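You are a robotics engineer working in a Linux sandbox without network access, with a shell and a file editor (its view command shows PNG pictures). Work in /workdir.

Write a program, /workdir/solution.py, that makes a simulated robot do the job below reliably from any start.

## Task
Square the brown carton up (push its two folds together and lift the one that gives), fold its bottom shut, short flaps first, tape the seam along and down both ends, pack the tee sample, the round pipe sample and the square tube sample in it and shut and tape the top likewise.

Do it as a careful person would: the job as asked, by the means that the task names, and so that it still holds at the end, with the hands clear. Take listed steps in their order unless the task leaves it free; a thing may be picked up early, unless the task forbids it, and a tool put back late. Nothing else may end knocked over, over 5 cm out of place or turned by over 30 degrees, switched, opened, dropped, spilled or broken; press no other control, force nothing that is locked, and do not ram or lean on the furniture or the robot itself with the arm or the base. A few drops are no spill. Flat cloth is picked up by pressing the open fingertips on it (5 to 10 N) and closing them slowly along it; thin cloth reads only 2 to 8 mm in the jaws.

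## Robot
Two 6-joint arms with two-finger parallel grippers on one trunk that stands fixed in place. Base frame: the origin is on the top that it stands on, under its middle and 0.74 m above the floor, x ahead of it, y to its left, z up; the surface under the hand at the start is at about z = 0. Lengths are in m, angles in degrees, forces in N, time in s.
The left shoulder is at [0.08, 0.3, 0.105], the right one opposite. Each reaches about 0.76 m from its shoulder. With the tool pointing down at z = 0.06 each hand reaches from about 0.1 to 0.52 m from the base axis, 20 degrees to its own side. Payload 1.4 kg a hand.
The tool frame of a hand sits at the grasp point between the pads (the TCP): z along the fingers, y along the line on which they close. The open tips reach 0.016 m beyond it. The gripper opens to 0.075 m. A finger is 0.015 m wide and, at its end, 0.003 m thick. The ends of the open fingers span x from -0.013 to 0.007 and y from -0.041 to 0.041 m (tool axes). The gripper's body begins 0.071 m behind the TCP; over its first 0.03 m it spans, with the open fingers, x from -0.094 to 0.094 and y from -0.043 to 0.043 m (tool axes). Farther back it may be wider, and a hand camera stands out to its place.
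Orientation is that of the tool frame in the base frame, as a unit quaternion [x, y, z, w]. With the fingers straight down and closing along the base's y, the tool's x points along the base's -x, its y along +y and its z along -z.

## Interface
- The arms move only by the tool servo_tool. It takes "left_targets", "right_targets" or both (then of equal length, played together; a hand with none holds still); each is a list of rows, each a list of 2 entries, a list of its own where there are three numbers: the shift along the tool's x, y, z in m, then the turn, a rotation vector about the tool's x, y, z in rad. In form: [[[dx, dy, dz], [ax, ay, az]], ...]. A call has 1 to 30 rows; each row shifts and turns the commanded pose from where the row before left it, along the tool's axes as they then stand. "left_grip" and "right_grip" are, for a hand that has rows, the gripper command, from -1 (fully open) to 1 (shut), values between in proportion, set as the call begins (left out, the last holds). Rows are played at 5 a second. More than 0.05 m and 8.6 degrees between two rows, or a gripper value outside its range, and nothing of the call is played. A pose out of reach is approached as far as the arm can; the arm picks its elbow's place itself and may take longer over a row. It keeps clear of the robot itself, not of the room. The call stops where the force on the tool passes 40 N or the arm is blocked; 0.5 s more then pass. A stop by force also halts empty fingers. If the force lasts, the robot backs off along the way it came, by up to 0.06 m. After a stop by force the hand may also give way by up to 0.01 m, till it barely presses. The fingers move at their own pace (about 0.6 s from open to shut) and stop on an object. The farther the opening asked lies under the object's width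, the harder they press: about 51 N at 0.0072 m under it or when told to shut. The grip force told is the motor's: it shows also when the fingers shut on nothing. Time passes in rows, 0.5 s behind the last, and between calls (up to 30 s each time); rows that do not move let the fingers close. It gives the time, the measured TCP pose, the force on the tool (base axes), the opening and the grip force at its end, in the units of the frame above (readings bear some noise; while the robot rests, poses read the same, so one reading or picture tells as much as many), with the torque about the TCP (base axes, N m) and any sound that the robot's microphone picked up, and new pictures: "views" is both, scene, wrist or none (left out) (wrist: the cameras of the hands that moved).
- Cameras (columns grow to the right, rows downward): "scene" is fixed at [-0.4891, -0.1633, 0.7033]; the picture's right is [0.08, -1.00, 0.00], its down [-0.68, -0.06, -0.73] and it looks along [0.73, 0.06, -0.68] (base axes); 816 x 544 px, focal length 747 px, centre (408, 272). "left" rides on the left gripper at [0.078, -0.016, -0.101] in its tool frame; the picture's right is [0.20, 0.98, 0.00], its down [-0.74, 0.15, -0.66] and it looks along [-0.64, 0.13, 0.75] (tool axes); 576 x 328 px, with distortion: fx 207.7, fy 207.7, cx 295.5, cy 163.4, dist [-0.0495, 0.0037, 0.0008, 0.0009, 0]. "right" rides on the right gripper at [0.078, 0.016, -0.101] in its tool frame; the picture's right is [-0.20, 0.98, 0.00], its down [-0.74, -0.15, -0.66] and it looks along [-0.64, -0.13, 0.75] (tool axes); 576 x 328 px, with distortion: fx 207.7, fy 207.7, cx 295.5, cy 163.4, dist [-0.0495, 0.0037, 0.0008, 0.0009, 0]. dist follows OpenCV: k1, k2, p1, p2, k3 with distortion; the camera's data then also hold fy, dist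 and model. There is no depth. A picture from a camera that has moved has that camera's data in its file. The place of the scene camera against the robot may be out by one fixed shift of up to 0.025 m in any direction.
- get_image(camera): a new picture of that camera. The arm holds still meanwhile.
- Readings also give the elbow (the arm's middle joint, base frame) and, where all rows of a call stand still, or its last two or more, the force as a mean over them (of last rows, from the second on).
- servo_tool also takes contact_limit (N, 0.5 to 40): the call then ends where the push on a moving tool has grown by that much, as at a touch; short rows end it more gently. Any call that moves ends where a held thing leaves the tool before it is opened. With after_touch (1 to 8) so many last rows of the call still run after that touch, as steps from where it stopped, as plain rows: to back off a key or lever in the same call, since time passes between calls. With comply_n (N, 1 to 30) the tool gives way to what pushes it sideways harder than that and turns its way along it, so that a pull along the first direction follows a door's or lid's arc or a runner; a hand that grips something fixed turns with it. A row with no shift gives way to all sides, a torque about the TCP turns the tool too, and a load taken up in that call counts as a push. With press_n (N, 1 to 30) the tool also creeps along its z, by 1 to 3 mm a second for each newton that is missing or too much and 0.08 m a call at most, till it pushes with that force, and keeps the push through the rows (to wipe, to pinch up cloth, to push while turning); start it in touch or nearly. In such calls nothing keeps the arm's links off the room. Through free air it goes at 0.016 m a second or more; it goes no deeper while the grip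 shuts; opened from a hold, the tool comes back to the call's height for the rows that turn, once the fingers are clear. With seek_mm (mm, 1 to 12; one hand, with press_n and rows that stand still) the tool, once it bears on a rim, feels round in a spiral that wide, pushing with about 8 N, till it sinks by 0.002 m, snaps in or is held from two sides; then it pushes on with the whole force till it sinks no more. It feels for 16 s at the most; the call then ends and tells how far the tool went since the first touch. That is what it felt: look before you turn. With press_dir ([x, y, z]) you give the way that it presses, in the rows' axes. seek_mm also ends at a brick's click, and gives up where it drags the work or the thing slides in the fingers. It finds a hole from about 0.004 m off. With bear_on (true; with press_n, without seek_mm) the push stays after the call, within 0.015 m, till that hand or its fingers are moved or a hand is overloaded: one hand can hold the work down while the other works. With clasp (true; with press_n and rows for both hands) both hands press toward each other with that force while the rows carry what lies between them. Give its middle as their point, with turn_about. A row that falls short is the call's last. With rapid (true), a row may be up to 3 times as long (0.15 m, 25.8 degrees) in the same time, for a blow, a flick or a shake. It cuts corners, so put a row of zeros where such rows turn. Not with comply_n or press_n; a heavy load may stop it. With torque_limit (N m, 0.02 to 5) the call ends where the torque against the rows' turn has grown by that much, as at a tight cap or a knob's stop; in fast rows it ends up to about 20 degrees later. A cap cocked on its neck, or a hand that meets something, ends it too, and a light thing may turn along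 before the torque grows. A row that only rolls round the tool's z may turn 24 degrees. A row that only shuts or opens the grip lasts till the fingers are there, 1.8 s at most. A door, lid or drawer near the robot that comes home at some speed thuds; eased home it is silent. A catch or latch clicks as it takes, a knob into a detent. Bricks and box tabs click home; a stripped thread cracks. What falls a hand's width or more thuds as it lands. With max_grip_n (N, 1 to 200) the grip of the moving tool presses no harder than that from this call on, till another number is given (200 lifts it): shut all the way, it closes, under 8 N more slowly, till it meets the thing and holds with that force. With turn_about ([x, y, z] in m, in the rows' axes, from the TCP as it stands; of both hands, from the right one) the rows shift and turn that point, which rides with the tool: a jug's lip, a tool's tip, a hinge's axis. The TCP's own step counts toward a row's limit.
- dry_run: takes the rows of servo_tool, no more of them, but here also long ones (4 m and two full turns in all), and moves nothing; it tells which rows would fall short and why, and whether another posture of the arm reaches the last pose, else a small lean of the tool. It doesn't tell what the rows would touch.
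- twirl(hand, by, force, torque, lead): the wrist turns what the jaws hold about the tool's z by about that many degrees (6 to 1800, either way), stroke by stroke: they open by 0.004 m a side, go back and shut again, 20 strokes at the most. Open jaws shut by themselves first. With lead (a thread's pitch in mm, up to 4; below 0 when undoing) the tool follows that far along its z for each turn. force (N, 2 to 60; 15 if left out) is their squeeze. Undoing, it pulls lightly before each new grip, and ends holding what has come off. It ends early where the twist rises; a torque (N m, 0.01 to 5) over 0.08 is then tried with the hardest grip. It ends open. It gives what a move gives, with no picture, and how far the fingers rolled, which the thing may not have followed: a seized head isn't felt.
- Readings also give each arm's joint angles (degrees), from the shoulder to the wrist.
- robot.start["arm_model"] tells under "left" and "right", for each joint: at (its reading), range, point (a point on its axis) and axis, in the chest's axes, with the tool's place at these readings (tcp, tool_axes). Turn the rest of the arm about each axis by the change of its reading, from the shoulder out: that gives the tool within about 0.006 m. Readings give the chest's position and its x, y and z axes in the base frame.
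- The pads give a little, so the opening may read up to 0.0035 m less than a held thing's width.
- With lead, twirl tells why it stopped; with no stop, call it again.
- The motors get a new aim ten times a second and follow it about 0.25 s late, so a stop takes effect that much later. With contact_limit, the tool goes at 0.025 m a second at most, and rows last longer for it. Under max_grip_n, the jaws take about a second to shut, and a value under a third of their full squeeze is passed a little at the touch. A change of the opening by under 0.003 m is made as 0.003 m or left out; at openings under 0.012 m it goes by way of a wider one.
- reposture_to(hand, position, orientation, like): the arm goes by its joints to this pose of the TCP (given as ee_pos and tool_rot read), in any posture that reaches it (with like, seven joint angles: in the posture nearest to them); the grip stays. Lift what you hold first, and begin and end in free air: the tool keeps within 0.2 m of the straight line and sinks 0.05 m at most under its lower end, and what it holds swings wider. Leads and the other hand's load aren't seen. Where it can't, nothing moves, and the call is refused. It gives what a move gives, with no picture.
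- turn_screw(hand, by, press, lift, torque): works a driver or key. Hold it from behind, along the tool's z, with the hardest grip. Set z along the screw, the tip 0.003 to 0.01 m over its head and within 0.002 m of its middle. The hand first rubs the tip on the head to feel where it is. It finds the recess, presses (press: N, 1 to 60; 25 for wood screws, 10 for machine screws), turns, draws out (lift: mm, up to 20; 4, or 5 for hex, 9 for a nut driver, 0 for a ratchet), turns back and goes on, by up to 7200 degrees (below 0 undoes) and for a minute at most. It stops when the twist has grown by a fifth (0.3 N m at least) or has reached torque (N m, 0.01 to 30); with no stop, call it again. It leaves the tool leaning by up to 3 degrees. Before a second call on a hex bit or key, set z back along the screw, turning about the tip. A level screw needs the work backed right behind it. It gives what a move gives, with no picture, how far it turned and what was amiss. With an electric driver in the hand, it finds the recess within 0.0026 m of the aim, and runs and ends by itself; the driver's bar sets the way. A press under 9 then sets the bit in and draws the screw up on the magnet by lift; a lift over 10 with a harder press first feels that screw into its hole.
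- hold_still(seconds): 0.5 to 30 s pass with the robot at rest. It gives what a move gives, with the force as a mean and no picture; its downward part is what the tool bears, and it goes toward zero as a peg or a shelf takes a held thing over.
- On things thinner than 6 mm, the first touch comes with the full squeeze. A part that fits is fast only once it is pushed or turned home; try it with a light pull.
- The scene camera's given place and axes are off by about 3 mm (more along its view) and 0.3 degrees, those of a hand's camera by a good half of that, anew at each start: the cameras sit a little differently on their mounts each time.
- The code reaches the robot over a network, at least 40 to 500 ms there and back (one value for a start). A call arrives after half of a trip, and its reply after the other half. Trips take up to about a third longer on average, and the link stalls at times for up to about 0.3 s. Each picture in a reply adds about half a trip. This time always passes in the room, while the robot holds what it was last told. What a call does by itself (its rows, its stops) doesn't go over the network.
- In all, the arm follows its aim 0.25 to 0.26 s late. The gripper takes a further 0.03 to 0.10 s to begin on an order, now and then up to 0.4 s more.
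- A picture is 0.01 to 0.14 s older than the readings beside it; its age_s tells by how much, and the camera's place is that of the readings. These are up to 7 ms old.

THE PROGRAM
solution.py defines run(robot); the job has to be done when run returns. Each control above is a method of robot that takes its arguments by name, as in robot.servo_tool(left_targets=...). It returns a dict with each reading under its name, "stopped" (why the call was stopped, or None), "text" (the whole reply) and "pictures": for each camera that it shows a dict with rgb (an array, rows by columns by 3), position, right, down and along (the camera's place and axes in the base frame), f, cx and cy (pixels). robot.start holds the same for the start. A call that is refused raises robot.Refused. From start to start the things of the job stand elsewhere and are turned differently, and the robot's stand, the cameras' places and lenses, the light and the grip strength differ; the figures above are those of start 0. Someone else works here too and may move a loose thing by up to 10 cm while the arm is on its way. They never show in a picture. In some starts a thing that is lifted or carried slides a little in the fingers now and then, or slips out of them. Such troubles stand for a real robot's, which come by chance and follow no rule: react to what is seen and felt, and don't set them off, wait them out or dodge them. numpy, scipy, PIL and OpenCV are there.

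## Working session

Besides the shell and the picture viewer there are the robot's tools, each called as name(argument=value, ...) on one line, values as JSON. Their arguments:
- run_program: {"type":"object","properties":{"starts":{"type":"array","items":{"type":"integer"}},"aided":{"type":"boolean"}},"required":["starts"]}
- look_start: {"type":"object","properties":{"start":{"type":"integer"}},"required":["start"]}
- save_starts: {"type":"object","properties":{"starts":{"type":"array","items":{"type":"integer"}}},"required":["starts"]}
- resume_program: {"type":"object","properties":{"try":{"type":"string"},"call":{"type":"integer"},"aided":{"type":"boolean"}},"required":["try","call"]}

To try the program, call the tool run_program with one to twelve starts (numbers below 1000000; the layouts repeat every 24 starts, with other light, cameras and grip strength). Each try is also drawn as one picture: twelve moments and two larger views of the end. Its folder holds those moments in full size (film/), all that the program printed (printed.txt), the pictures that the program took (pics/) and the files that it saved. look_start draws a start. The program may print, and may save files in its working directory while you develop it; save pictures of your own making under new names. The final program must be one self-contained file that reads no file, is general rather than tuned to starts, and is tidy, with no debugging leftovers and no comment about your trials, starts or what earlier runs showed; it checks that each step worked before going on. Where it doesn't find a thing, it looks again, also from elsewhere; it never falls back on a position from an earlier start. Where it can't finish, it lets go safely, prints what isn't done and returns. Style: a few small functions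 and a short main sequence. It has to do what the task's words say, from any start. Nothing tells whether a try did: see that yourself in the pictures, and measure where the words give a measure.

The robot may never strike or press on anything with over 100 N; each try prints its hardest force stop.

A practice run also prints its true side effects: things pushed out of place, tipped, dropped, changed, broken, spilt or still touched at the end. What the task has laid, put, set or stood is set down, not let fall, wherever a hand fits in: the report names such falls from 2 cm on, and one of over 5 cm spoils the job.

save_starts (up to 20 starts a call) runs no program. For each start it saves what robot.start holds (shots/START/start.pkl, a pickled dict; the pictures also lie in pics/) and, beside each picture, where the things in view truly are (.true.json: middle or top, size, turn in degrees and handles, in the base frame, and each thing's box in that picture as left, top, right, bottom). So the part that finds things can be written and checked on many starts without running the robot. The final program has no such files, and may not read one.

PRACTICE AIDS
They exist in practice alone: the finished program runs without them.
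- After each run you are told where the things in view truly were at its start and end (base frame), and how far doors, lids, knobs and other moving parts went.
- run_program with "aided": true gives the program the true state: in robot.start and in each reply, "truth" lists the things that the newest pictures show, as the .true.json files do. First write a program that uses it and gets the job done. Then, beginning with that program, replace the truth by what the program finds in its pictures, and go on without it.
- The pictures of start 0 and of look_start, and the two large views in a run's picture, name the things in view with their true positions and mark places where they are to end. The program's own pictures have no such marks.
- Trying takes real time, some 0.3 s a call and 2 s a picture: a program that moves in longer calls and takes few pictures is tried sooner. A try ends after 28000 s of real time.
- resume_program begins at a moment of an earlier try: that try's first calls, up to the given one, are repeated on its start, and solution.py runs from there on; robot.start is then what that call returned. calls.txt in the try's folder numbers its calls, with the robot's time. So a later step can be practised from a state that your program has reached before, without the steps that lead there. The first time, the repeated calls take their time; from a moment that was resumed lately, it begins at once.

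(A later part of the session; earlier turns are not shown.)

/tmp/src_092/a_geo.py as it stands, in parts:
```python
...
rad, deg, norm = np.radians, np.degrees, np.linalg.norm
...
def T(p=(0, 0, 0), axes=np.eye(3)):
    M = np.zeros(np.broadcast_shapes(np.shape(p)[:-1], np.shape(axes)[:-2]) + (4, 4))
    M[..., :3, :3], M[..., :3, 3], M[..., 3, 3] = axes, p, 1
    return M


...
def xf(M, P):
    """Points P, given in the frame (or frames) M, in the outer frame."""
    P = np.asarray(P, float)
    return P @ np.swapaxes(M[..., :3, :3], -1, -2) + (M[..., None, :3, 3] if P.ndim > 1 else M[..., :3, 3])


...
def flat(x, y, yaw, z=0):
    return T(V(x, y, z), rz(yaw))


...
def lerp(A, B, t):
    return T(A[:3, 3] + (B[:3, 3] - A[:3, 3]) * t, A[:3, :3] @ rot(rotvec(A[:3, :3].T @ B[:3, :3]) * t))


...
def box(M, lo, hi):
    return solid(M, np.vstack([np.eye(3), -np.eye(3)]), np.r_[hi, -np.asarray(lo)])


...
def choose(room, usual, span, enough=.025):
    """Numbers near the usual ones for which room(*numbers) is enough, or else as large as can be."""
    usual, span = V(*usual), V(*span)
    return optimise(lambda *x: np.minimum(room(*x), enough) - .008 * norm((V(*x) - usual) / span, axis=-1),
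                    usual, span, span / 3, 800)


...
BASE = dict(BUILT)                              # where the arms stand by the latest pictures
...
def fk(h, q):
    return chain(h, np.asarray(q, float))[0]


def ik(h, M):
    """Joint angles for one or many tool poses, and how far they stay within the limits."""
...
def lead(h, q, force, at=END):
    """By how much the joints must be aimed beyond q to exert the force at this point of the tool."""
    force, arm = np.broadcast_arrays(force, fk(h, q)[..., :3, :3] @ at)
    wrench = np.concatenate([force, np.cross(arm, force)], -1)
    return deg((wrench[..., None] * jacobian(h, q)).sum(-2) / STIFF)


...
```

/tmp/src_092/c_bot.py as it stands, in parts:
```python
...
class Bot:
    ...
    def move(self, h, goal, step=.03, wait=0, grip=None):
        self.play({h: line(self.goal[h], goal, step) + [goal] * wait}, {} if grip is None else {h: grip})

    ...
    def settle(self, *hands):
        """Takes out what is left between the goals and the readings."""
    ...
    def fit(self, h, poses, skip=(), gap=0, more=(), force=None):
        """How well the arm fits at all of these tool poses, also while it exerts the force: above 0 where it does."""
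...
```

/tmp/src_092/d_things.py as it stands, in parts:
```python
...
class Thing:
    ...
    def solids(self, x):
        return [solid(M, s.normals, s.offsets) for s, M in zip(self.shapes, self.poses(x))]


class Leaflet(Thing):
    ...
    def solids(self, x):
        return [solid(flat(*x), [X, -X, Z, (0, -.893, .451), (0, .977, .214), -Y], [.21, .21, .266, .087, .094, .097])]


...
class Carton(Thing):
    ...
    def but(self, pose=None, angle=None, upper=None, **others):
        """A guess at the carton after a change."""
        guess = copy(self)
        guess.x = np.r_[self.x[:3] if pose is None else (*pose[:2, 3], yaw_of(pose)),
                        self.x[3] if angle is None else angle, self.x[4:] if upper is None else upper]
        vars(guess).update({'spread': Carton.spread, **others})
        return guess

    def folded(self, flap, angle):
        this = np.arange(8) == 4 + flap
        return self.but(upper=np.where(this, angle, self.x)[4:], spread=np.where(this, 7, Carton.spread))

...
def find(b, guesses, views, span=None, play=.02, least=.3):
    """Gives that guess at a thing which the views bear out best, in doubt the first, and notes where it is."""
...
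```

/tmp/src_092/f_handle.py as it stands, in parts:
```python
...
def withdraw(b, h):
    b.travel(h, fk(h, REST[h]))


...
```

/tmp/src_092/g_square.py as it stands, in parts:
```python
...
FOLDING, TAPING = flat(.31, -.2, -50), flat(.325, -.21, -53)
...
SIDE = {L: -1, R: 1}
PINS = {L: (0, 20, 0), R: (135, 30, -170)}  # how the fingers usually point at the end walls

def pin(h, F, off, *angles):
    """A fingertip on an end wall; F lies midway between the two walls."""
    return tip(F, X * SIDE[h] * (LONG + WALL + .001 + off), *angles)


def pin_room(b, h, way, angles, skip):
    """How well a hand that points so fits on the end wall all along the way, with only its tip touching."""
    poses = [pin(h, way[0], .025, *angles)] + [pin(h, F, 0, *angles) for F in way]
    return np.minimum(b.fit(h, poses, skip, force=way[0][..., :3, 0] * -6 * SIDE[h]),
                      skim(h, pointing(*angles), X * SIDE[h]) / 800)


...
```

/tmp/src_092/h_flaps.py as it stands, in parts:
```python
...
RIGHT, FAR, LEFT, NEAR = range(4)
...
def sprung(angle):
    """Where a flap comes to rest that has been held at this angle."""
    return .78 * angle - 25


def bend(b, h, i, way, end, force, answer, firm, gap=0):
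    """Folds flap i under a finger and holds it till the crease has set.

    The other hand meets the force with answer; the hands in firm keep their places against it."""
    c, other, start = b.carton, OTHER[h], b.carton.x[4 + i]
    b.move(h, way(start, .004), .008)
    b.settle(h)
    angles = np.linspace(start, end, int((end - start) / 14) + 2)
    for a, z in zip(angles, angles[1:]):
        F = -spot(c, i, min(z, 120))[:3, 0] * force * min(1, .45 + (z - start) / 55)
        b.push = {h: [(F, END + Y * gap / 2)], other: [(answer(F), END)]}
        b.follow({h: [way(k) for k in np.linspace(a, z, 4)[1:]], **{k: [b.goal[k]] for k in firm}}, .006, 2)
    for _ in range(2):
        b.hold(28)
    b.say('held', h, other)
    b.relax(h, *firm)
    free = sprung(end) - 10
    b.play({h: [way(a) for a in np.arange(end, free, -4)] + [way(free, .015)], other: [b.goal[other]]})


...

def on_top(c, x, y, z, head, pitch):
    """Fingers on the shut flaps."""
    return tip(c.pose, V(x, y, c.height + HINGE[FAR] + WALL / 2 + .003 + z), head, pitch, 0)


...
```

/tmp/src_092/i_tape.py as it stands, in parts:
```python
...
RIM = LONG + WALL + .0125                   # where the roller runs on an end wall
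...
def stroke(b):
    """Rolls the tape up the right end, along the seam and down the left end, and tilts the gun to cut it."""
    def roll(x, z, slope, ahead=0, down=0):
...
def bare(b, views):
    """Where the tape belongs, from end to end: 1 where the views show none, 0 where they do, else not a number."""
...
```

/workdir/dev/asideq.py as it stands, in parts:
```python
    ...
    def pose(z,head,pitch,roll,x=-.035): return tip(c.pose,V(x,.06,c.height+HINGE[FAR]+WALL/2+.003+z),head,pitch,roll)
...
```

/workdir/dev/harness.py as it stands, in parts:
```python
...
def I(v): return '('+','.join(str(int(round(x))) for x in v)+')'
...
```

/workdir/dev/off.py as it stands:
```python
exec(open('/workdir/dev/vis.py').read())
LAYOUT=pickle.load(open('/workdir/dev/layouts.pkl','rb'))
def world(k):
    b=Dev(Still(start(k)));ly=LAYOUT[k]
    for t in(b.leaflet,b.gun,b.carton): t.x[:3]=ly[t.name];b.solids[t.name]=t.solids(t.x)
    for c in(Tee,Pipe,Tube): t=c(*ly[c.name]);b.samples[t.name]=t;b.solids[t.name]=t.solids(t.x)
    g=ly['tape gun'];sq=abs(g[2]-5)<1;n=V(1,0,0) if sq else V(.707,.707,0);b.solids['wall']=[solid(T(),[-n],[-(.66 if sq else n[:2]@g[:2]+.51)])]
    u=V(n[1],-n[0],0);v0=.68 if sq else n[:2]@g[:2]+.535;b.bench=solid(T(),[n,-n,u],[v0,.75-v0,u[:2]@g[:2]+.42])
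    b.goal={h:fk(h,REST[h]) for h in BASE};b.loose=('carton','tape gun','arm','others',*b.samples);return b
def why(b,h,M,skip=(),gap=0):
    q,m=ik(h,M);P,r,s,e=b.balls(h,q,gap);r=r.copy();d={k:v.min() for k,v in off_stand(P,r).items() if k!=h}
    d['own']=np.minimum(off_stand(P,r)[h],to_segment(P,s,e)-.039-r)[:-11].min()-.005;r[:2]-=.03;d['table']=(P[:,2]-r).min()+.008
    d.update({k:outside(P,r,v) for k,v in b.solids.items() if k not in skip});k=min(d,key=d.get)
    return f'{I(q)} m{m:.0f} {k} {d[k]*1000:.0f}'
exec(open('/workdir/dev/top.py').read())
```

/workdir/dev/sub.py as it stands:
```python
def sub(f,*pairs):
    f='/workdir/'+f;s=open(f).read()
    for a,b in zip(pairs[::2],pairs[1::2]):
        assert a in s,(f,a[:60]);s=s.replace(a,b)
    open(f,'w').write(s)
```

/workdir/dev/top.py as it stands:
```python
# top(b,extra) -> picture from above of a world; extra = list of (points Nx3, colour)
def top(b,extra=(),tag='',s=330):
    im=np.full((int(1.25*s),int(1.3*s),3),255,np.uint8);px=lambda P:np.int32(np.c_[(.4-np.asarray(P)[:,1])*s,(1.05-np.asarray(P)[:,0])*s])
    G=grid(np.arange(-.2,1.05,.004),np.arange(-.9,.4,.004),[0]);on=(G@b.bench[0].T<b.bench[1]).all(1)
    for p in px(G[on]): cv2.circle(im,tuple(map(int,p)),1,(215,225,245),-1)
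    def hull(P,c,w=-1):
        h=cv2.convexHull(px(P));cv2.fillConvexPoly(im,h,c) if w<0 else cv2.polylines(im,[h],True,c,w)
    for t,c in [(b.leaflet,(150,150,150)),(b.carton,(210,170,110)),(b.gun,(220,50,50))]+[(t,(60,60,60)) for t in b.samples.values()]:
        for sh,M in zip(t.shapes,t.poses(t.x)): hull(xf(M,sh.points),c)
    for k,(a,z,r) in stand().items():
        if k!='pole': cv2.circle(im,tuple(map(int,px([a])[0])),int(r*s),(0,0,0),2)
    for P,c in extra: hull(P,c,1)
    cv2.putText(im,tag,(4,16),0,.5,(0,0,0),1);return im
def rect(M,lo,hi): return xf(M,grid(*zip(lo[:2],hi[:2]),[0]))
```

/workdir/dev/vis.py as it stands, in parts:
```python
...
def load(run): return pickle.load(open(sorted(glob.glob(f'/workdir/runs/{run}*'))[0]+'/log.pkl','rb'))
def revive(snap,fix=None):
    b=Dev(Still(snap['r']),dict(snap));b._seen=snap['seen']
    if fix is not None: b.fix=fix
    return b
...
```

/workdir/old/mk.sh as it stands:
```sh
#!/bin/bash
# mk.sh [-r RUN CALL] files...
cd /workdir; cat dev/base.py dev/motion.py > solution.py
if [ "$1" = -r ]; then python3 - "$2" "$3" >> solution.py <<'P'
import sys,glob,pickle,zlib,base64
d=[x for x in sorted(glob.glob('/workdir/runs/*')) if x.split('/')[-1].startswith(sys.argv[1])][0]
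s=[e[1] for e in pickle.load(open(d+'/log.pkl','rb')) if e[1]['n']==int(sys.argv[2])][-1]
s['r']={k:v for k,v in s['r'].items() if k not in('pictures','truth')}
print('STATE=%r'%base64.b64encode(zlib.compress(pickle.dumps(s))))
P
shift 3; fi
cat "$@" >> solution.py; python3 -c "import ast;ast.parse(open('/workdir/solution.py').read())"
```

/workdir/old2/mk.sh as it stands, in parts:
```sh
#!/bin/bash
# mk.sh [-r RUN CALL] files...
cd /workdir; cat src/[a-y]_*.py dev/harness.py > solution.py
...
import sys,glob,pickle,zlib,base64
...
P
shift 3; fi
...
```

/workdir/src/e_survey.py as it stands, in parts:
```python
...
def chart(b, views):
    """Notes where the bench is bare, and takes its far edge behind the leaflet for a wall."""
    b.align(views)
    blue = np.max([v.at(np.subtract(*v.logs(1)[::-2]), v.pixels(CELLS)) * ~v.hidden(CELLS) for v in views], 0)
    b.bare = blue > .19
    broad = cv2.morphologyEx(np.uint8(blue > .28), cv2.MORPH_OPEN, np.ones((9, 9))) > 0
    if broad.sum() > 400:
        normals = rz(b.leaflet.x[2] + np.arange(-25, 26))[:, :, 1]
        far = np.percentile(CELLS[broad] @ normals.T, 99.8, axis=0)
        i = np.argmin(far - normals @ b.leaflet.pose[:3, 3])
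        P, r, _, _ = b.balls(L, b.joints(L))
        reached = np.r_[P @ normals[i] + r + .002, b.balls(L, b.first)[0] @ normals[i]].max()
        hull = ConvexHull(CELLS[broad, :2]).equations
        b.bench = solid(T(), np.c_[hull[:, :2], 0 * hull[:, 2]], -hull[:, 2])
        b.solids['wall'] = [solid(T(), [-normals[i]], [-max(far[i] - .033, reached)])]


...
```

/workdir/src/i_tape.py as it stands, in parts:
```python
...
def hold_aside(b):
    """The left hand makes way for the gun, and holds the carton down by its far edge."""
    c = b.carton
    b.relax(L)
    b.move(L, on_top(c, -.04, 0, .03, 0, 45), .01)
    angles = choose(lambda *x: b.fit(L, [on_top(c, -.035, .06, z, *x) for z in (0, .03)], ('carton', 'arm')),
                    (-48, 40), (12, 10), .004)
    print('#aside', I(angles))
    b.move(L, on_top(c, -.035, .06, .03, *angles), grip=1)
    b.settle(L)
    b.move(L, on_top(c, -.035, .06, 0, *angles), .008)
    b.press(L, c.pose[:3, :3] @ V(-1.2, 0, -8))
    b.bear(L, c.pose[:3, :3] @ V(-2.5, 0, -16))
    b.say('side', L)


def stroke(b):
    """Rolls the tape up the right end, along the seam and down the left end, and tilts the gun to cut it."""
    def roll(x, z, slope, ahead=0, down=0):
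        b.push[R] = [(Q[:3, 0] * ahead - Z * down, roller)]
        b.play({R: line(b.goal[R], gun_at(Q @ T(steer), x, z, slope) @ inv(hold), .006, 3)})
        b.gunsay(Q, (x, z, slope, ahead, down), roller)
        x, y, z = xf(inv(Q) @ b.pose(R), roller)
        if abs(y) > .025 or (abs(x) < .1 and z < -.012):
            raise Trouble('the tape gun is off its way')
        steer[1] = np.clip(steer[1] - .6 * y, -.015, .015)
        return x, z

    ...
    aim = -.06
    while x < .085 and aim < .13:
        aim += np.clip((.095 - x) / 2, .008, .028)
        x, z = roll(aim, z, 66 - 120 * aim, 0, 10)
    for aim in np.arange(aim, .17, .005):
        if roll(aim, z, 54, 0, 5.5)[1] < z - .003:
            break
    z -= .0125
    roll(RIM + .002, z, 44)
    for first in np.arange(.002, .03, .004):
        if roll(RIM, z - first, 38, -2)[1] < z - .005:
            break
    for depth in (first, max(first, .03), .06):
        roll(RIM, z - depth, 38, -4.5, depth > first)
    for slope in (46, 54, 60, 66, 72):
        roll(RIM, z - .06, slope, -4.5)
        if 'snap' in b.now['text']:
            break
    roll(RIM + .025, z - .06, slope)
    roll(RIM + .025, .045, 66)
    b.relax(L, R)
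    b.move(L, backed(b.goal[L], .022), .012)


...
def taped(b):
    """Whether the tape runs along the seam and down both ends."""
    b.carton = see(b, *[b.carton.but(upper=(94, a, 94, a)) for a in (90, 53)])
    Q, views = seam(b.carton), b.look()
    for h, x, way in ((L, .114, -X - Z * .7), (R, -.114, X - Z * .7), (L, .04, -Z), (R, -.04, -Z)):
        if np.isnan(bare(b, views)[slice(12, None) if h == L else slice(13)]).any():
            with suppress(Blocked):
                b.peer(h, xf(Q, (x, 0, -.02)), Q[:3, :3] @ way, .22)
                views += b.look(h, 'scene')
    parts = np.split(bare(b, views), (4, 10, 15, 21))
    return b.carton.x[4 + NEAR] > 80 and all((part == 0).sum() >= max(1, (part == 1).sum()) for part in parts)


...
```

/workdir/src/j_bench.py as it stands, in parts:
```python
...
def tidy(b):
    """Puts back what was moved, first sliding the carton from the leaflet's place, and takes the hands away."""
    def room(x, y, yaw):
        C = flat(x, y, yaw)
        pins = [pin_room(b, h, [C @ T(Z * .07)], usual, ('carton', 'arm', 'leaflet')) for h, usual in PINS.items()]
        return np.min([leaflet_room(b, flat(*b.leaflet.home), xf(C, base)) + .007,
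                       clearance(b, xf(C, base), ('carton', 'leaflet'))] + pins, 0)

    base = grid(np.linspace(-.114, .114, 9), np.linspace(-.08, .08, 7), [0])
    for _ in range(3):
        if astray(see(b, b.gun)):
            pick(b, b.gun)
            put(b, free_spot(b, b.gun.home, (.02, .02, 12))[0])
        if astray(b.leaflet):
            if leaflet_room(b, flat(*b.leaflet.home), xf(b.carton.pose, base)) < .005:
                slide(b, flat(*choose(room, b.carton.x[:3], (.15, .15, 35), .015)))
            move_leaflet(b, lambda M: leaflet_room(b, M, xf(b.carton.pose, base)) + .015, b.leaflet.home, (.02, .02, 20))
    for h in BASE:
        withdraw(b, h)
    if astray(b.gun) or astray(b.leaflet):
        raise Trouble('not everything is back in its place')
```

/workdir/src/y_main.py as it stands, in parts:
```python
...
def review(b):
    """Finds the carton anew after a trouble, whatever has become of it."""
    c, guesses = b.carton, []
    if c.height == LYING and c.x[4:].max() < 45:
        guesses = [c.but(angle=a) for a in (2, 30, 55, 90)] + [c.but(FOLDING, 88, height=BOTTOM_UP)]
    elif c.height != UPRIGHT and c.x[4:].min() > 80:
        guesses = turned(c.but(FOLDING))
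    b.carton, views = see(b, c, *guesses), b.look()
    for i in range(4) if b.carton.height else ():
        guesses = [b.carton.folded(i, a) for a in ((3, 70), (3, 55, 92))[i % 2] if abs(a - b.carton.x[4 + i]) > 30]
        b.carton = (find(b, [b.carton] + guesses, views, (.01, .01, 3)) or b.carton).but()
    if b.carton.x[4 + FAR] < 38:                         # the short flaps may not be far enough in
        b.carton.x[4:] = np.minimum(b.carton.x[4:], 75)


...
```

```bash
cd /workdir && cat > dev/pinq.py <<'E'
exec(open('/workdir/dev/off.py').read())
def lag(h,way,a,f=8):
    M=pin(h,way[-1],0,*a);q=ik(h,M)[0]
    return norm((fk(h,q+lead(h,q,way[-1][:3,0]*-f*SIDE[h]))-M)[...,:3,3],axis=-1)
for run in sys.argv[1].split(','):
    b=revive(load(run)['marks']['s5']);b.solids={k:v for k,v in b.solids.items() if k in('leaflet','wall')};goal=FOLDING@flat(-.012,.01,-8)
    ways={'turn':[b.carton.pose@T((0,-.037,.099))]+[goal@T((0,*p)) for p in((0,.162),(-.04,.133),(.06,.108),(.04,.078))],
      'tidy':[lerp(TAPING,flat(.229,-.224,-63),t)@T(Z*.07) for t in(0,.5,1)],'sq':[lerp(TAPING,flat(.24,-.124,-53),t)@T(Z*.07) for t in(0,.5,1)],'tape':[lerp(TAPING,flat(.335,-.205,-58),t)@T(Z*.07) for t in(0,.5,1)]}
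    for n,way in ways.items():
      for h in BASE:
        o=f'{run[-7:]} {n} {h[0]}'
        for w in(0,.6):
            a=choose(lambda *x:np.minimum(pin_room(b,h,way,x,('carton','arm')),.02)-w*np.maximum(0,lag(h,way,x)-.028),PINS[h],(45,40,180),.02)
            o+=f" | {I(a)} room{pin_room(b,h,way,a,('carton','arm'))*1000:.0f} lag{lag(h,way,a)*1000:.0f} q{I(ik(h,pin(h,way[-1],0,*a))[0])}"
        print(o)
E
python3 dev/pinq.py 092_start19,092_start13
```

```text
start19 turn l | (0,20,0) room24 lag40 q(-64,-4,147,-32,-5,-2) | (1,7,-32) room20 lag28 q(-59,5,158,-66,-3,-32)
start19 turn r | (124,34,-171) room7 lag27 q(-23,13,125,40,-56,101) | (124,34,-170) room7 lag27 q(-23,13,126,40,-56,102)
start19 tidy l | (-3,21,11) room20 lag38 q(-85,2,142,-31,-18,4) | (7,15,-82) room20 lag28 q(-83,10,155,-59,-26,-89)
start19 tidy r | (132,30,-170) room17 lag27 q(-51,19,129,74,-48,50) | (131,29,-173) room17 lag27 q(-52,20,129,74,-49,47)
start19 sq l | (-1,20,17) room20 lag28 q(-94,-15,156,-25,-37,1) | (-1,20,17) room20 lag27 q(-94,-15,157,-27,-37,1)
start19 sq r | (132,30,-174) room17 lag24 q(-23,10,136,53,-58,74) | (132,31,-173) room17 lag24 q(-23,10,137,53,-57,75)
start19 tape l | (0,20,0) room24 lag41 q(-69,5,140,-34,-10,-4) | (1,7,-40) room21 lag28 q(-65,14,152,-68,-8,-41)
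start19 tape r | (132,30,-170) room17 lag24 q(-31,29,109,66,-56,71) | (132,31,-169) room17 lag25 q(-31,29,109,66,-56,73)
start13 turn l | (12,19,-6) room20 lag40 q(-64,-1,146,-35,-17,-12) | (23,12,-17) room20 lag34 q(-70,4,150,-49,-34,-25)
start13 turn r | (125,35,-169) room7 lag27 q(-23,15,123,43,-55,101) | (124,33,-172) room7 lag26 q(-24,15,124,41,-57,99)
start13 tidy l | (0,19,2) room21 lag38 q(-80,2,145,-37,-16,-3) | (14,13,-70) room21 lag28 q(-82,10,154,-59,-32,-79)
start13 tidy r | (132,31,-174) room16 lag27 q(-51,19,127,73,-48,49) | (132,32,-173) room16 lag27 q(-51,19,127,73,-48,49)
start13 sq l | (0,20,0) room23 lag33 q(-84,-18,159,-28,-29,-12) | (3,19,21) room21 lag28 q(-90,-13,157,-30,-38,6)
start13 sq r | (132,31,-168) room16 lag24 q(-23,10,136,54,-57,79) | (132,32,-168) room16 lag24 q(-23,9,135,54,-56,79)
start13 tape l | (0,20,0) room24 lag41 q(-64,6,140,-35,-5,-2) | (22,9,-44) room21 lag28 q(-71,16,148,-63,-35,-51)
start13 tape r | (132,31,-174) room16 lag25 q(-31,30,107,66,-56,69) | (132,31,-169) room16 lag25 q(-31,30,108,66,-56,73)
```

```bash
cd /workdir && python3 - <<'E'
exec(open('dev/sub.py').read())
sub('src/g_square.py',"PINS = {L: (0, 20, 0), R: (135, 30, -170)}  # how","PINS = {L: (2, 8, -40), R: (135, 30, -170)}  # how")
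sub('src/h_flaps.py',"def on_top(c, x, y, z, head, pitch):","def on_top(c, x, y, z, head, pitch, roll=0):","+ .003 + z), head, pitch, 0)","+ .003 + z), head, pitch, roll)",
"""    b.move(h, way(start, .004), .008)
    b.settle(h)
    angles =""","""    b.move(h, way(start, .004), .008)
    b.settle(h)
    c.x[4 + i] = max(start, sprung(end))
    angles =""")
sub('src/i_tape.py',"""    angles = choose(lambda *x: b.fit(L, [on_top(c, -.035, .06, z, *x) for z in (0, .03)], ('carton', 'arm')),
                    (-48, 40), (12, 10), .004)
""","""    lane = box(c.pose, (-.25, -.029, 0), (.15, .029, 1))
    angles = choose(lambda *x: b.fit(L, [on_top(c, -.035, .06, z, *x) for z in (0, .03)], ('carton', 'arm'), 0, [lane]),
                    (-45, 42, -25), (20, 10, 45), .012)
""","""    roll(RIM + .002, z, 44)
    for first in np.arange(.002, .03, .004):
        if roll(RIM, z - first, 38, -2)[1] < z - .005:
            break
    for depth in (first, max(first, .03), .06):
        roll(RIM, z - depth, 38, -4.5, depth > first)
    for slope in (46, 54, 60, 66, 72):
        roll(RIM, z - .06, slope, -4.5)
        if 'snap' in b.now['text']:
            break
""","""    roll(RIM + .003, z - .003, 42, 0, 1)
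    for first in np.arange(.006, .03, .004):
        if roll(RIM, z - first, 38, -2, 1)[1] < z - .005:
            break
    for depth in (first, max(first, .024), .042, .06):
        roll(RIM, z - depth, 38, -5.8, 1)
    for slope in (46, 54, 60, 66, 72):
        roll(RIM, z - .06, slope, -4.5)
        if slope > 50 and 'snap' in b.now['text']:
            break
""","""    parts = np.split(bare(b, views), (4, 10, 15, 21))
    return b.carton.x[4 + NEAR] > 80 and all((part == 0).sum() >= max(1, (part == 1).sum()) for part in parts)
""","""    parts = np.split(bare(b, views), (4, 21))
    return b.carton.x[4 + NEAR] > 80 and all((part == 1).sum() < min(2, (part == 0).sum()) for part in parts)
""","""    stroke(b)
    withdraw(b, L)
""","""    stroke(b)
    with suppress(Blocked):
        withdraw(b, L)
""")
sub('src/y_main.py',"""        guesses = [b.carton.folded(i, a) for a in ((3, 70), (3, 55, 92))[i % 2] if abs(a - b.carton.x[4 + i]) > 30]
        b.carton = (find(b, [b.carton] + guesses, views, (.01, .01, 3)) or b.carton).but()
""","""        guesses = [b.carton.folded(i, a) for a in (3, 55) if a < b.carton.x[4 + i] - 25]
        b.carton = (guesses and find(b, [b.carton] + guesses, views, (.01, .01, 3)) or b.carton).but()
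""")
sub('src/j_bench.py',"xf(b.carton.pose, base)) < .005:","xf(b.carton.pose, base)) < -.012:")
sub('src/e_survey.py',"far[i] - .033","far[i] - .037")
E
sed -i 's/for w in(0,.6)/for w in(0,)/' dev/pinq.py; python3 dev/pinq.py 092_start19,092_start13,092_start20 | grep " l "; sed -n 130,218p src/d_things.py; cat src/b_see.py | sed -n 1,75p
```

```text
start19 turn l | (2,8,-40) room21 lag28 q(-59,5,158,-66,-3,-40)
start19 tidy l | (8,13,-83) room20 lag26 q(-83,13,156,-64,-27,-89)
start19 sq l | (-2,19,15) room20 lag28 q(-93,-16,158,-28,-36,1)
start19 tape l | (2,8,-40) room23 lag28 q(-65,13,151,-66,-9,-41)
start13 turn l | (12,19,-6) room20 lag40 q(-64,-1,146,-35,-17,-12)
start13 tidy l | (13,14,-71) room21 lag29 q(-81,9,154,-56,-30,-79)
start13 sq l | (-2,18,-5) room20 lag33 q(-83,-19,162,-33,-26,-14)
start13 tape l | (7,15,-20) room20 lag37 q(-65,8,144,-47,-13,-23)
start20 turn l | (10,11,-20) room20 lag33 q(-60,2,153,-54,-12,-23)
start20 tidy l | (8,12,-86) room21 lag25 q(-76,15,157,-69,-21,-91)
start20 sq l | (-3,17,-13) room20 lag34 q(-79,-20,164,-35,-22,-20)
start20 tape l | (8,7,-39) room21 lag28 q(-63,15,150,-67,-13,-41)
    def solids(self, x):
        return [box(flat(*x), self.half * (-1, -1, 0), self.half * (1, 1, 2))]

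    def grasps(self, upright):
        z, span = (self.half[2] * 2 - .003, (.001, 1, 7, 3)) if upright else (self.half[2] + .007, (.018, 28, 55, 12))
        return [Grasp(T(Z * z, rz(head)), 90, span, self.width, self.width + .04) for head in (0, 180)]


class Tee(Sample):
    name, half, width = 'tee sample', V(.04, .024, .018), .005
    shapes = [block((-.04, -.024, 0), (.04, .024, .005), PLAIN, .006),
              block((-.04, -.0025, 0), (.04, .0025, .036), PLAIN, .006)]


class Pipe(Sample):
    name, half = 'round pipe sample', V(.024, .024, .019)
    shapes = [drum(0, 0, .024, 0, .038, PLAIN)]

    def grasps(self, upright):
        """Upright, it is taken by its wall."""
        z, *way = (.036, (.0001, 90, 7, 3), .006, .024, .022) if upright else (.026, (.0001, 90, 55, 12), .048, .075)
        return [Grasp(T(Z * z, rz(head - self.x[2])), 90, *way) for head in (0, 180)]


class Tube(Sample):
    name, half, width = 'square tube sample', V(.045, .015, .015), .03
    shapes = [block((-.045, -.015, 0), (.045, .015, .03), PLAIN, .006)]


class Held(Thing):
    """A thing in a hand that is at a known pose; x is by how much it has slipped and turned there."""
    spread = V(.004, .004, .004, 2.5, 6, 2.5)

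    def __init__(self, hand, thing, hold):
        super().__init__(*np.zeros(6))
        self.hand, self.shapes, self.hold = hand, thing.shapes, hold

    def slipped(self, x):
        return T(x[:3], rot(rad(x[3:]))) @ self.hold

    def poses(self, x):
        return np.broadcast_to(self.hand @ self.slipped(x), (len(self.shapes), 4, 4))


def locate(b, thing, views, x, play):
    """Fits the thing's numbers and the robot's misreadings together; gives the share of outline met first."""
    n, strain = len(x), np.zeros(len(DOUBT))
    for h, pushes in b.push.items():
        strain[SLOT[h]:][:9] = sum(norm(force) for force, _ in pushes + b.borne[h]) / 15
    doubt = b.doubt + np.diag(DOUBT * strain) ** 2
    for view in views:
        view.screens = [] if isinstance(thing, (Carton, Leaflet)) else b.solids.get('carton', []) + b.solids.get('leaflet', [])
    x, spread, share = refine(views, thing.shapes, lambda x: (thing.poses(x[:n]), [v.camera(x[n:]) for v in views]),
                              np.r_[x, b.fix], block_diag(np.diag(thing.spread ** 2), doubt), play)
    return share, x[:n], x[n:], spread[n:, n:]


def seek(b, thing, views, span, play):
    """The best fit for the thing within the span around where it was last."""
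    def vacant(x, y):
        return outside(V(x, y, .003)[..., None, :], 0, taken) > 0

    taken = b.obstacles([thing.name, 'clutter', 'wall']) if isinstance(thing, Sample) else []
    fit = locate(b, thing, views, thing.x, play)
    if fit[0] > (.7 * thing.contrast if norm(fit[1][:2] - thing.x[:2]) < .015 else .85) and vacant(*fit[1][:2]):
        return fit
    b.align(views)
    span, step, probes = V(*span), np.minimum(V(*span) / 4, (.025, .025, 12)), thing.probes
    x = optimise(lambda *x: suit(views, probes, flat(*x)) + 9 * vacant(*x[:2]), thing.x[:3], span, step,
                 int(np.prod(1 + 2 * span / step)))
    fits = fit, locate(b, thing, views, np.r_[x, thing.x[3:]], play)
    return max(((share * vacant(*x[:2]), x, *rest) for share, x, *rest in fits), key=lambda fit: fit[0])


def note(b, thing):
    b.solids[thing.name] = thing.solids(thing.x)


def find(b, guesses, views, span=None, play=.02, least=.3):
    """Gives that guess at a thing which the views bear out best, in doubt the first, and notes where it is."""
    fits = [(seek(b, guess, views, span or guess.span, play), guess) for guess in guesses]
    (share, x, fix, doubt), thing = max(fits, key=lambda fit: fit[0][0] + .015 * (fit[1] is guesses[0]))
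    if share < least * thing.contrast:
        return None
    thing.x, thing.share = x, share
    note(b, thing)
    if share > .7 and not b.held and not any(b.push.values()):
        b.correct(fix, doubt)
    return thing

# ---------------------------------------------------------------- seeing

BENCH, CARD, ORANGE, RED, GREEN, PLAIN = range(6)

# How far the readings may be off: for each arm its joints, its foot and its camera, then the scene camera's pose.
DOUBT = V(*[.6, .7, 1.1, 3, 2.2, 3, .002, .002, .005, .002, .002, .003] * 2, .013, .013, .013, .3, .3, .3)
SLOT = {L: 0, R: 12, 'scene': 24}


class View:
    """A picture, sorted into colours, with what of the robot stands in it."""

    def __init__(self, name, picture, hand=None, joints=None):
        self.name, self.lens, self.hand, self.joints = name, picture, hand, joints
        axes = np.stack([picture[k] for k in ('right', 'down', 'along')], 1)
        self.read = self.pose = T(picture['position'], Rotation.from_matrix(axes).as_matrix())
        self.rgb = np.float32(picture['rgb'])
        self.robot, self.screens = np.full(self.rgb.shape[:2], 9, np.float32), []

    def logs(self, blur):
        return np.log(cv2.GaussianBlur(self.rgb, (0, 0), blur) + 6).transpose(2, 0, 1)

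    def white_balance(self):
        """How much of the bench before the robot the picture shows, and gains that give it its usual blue."""
        P = grid(np.arange(.2, .55, .005), np.arange(-.5, .1, .005), [0])
        r, g, b = (self.at(channel, self.pixels(P[~self.hidden(P)])) for channel in self.logs(1.5))
        bench = (r - b < min(np.percentile(np.r_[r - b, 0], 15) + .15, -.15)) & (r - b > -.75)
        if not bench.any():
            return 0, np.ones(3)
        return bench.sum() / len(P), np.exp(V(-.2 - np.median((r - g)[bench]), 0, .17 - np.median((b - g)[bench])))

    def sort(self, gains):
        self.rgb *= gains
        r, g, b = self.logs(.8)
        tests = (np.minimum(g - r, g - b) > .25, r - b < -.19, r - g > np.maximum(.35, 2.2 * (g - b)), r - b > .74,
                 r - b > .27)
        self.colour = np.select(tests, [GREEN, BENCH, RED, ORANGE, CARD], PLAIN).astype(np.uint8)

    def camera(self, fix):
        """Where the camera truly is, if the readings are off by fix."""
        own = fix[SLOT[self.name]:]
        if self.name == 'scene':
            return shift(self.read, own[:3]) @ T(axes=rot(rad(own[3:6])))
        hand = shift(fk(self.name, self.joints + own[:6]), BUILT[self.name] + own[6:9] - BASE[self.name])
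        return hand @ inv(self.hand) @ self.read @ T(own[9:12])

    def mask(self, balls, gap):
        """Notes how far off the robot is in each pixel; a hand's own fingers count as 0."""
        eye, A = self.pose[:3, 3], rad(np.arange(0, 360, 30))
        for *centre, radius in sorted(balls.tolist(), key=lambda ball: -norm(ball[:3] - eye)):
            if xf(inv(self.pose), centre)[2] > radius:
                ring = xf(T(centre, frame(centre - eye, self.pose[:3, 0])), V(np.cos(A), np.sin(A), 0) * radius)
                cv2.fillConvexPoly(self.robot, np.int32(self.pixels(ring)), norm(centre - eye) - radius / 2)
        for part in hand_hulls(gap) if self.name in BASE else ():
            corners = cv2.convexHull(np.int32(self.pixels(xf(self.hand, part), self.read)))
            cv2.polylines(cv2.fillConvexPoly(self.robot, corners, 0), [corners], True, 0, 9)

    def pixels(self, P, pose=None):
        P, lens = xf(inv(self.pose if pose is None else pose), P), self.lens
        x, y = np.moveaxis(np.clip(P[..., :2] / np.maximum(P[..., 2:], 1e-4), -2.2, 2.2), -1, 0)
        k1, k2, p1, p2, k3 = lens.get('dist', np.zeros(5))
        s = x * x + y * y
        k = 1 + s * (k1 + s * (k2 + s * k3))
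        x, y = x * k + 2 * p1 * x * y + p2 * (s + 2 * x * x), y * k + p1 * (s + 2 * y * y) + 2 * p2 * x * y
        return np.stack([lens['f'] * x + lens['cx'] - .5, lens.get('fy', lens['f']) * y + lens['cy'] - .5], -1)

    def at(self, image, uv, beyond=0):
        u, v = np.moveaxis(np.int32(np.round(uv)), -1, 0)
        within = (u >= 0) & (u < image.shape[1]) & (v >= 0) & (v < image.shape[0])
        return np.where(within, image[v * within, u * within], beyond)

    def hidden(self, P):
        """Which points lie outside the picture, behind the robot or behind one of the solids that screen them."""
        eye = self.pose[:3, 3]
```

```bash
cd /workdir && cat mk.sh && cat dev/j0.py && cat dev/mm.sh && wc -l src/*.py
```

```text
#!/bin/bash
# mk.sh [-r RUN MARK] files...   (RUN = prefix of run dirs; states of all its starts are embedded)
cd /workdir; cat src/[a-y]_*.py dev/harness.py > solution.py
if [ "$1" = -r ]; then python3 - "$2" "$3" >> solution.py <<'P'
import sys,glob,pickle,zlib,base64
o=[]
for d in sorted(x for p in sys.argv[1].split(',') for x in glob.glob('/workdir/runs/'+p+'*')):
    s=pickle.load(open(d+'/log.pkl','rb'))['marks'].get(sys.argv[2])
    if s: o.append(base64.b64encode(zlib.compress(pickle.dumps(s))));print(d.split('/')[-1],'call',s['n'],file=sys.stderr)
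print('STATES=%r'%o)
P
shift 3; fi
cat "$@" >> solution.py; python3 -c "import ast;ast.parse(open('/workdir/solution.py').read())"
OOPS=3;LAST=99
#!/bin/bash
# mm.sh A B [grep]: two mock processes
cd /workdir; (OMP_NUM_THREADS=1 python3 dev/mock.py $1 v > /tmp/m1.txt 2>&1 &  OMP_NUM_THREADS=1 python3 dev/mock.py $2 v > /tmp/m2.txt 2>&1; wait); cat /tmp/m1.txt /tmp/m2.txt | grep -v "^  #[0-9]\|^  ==" | grep -E "${3:-.}" | sed 's/ sample//; s/square //; s/round //; s/tape //; s/^  //' | cut -c1-170 | awk '/^START/{printf "\n%s:",$0;next}{printf " %s;",$0}'; echo
   288 src/a_geo.py
   210 src/b_see.py
   344 src/c_bot.py
   218 src/d_things.py
   141 src/e_survey.py
   194 src/f_handle.py
   286 src/g_square.py
   219 src/h_flaps.py
   164 src/i_tape.py
   237 src/j_bench.py
    42 src/k_pack.py
    75 src/y_main.py
  2418 total
```

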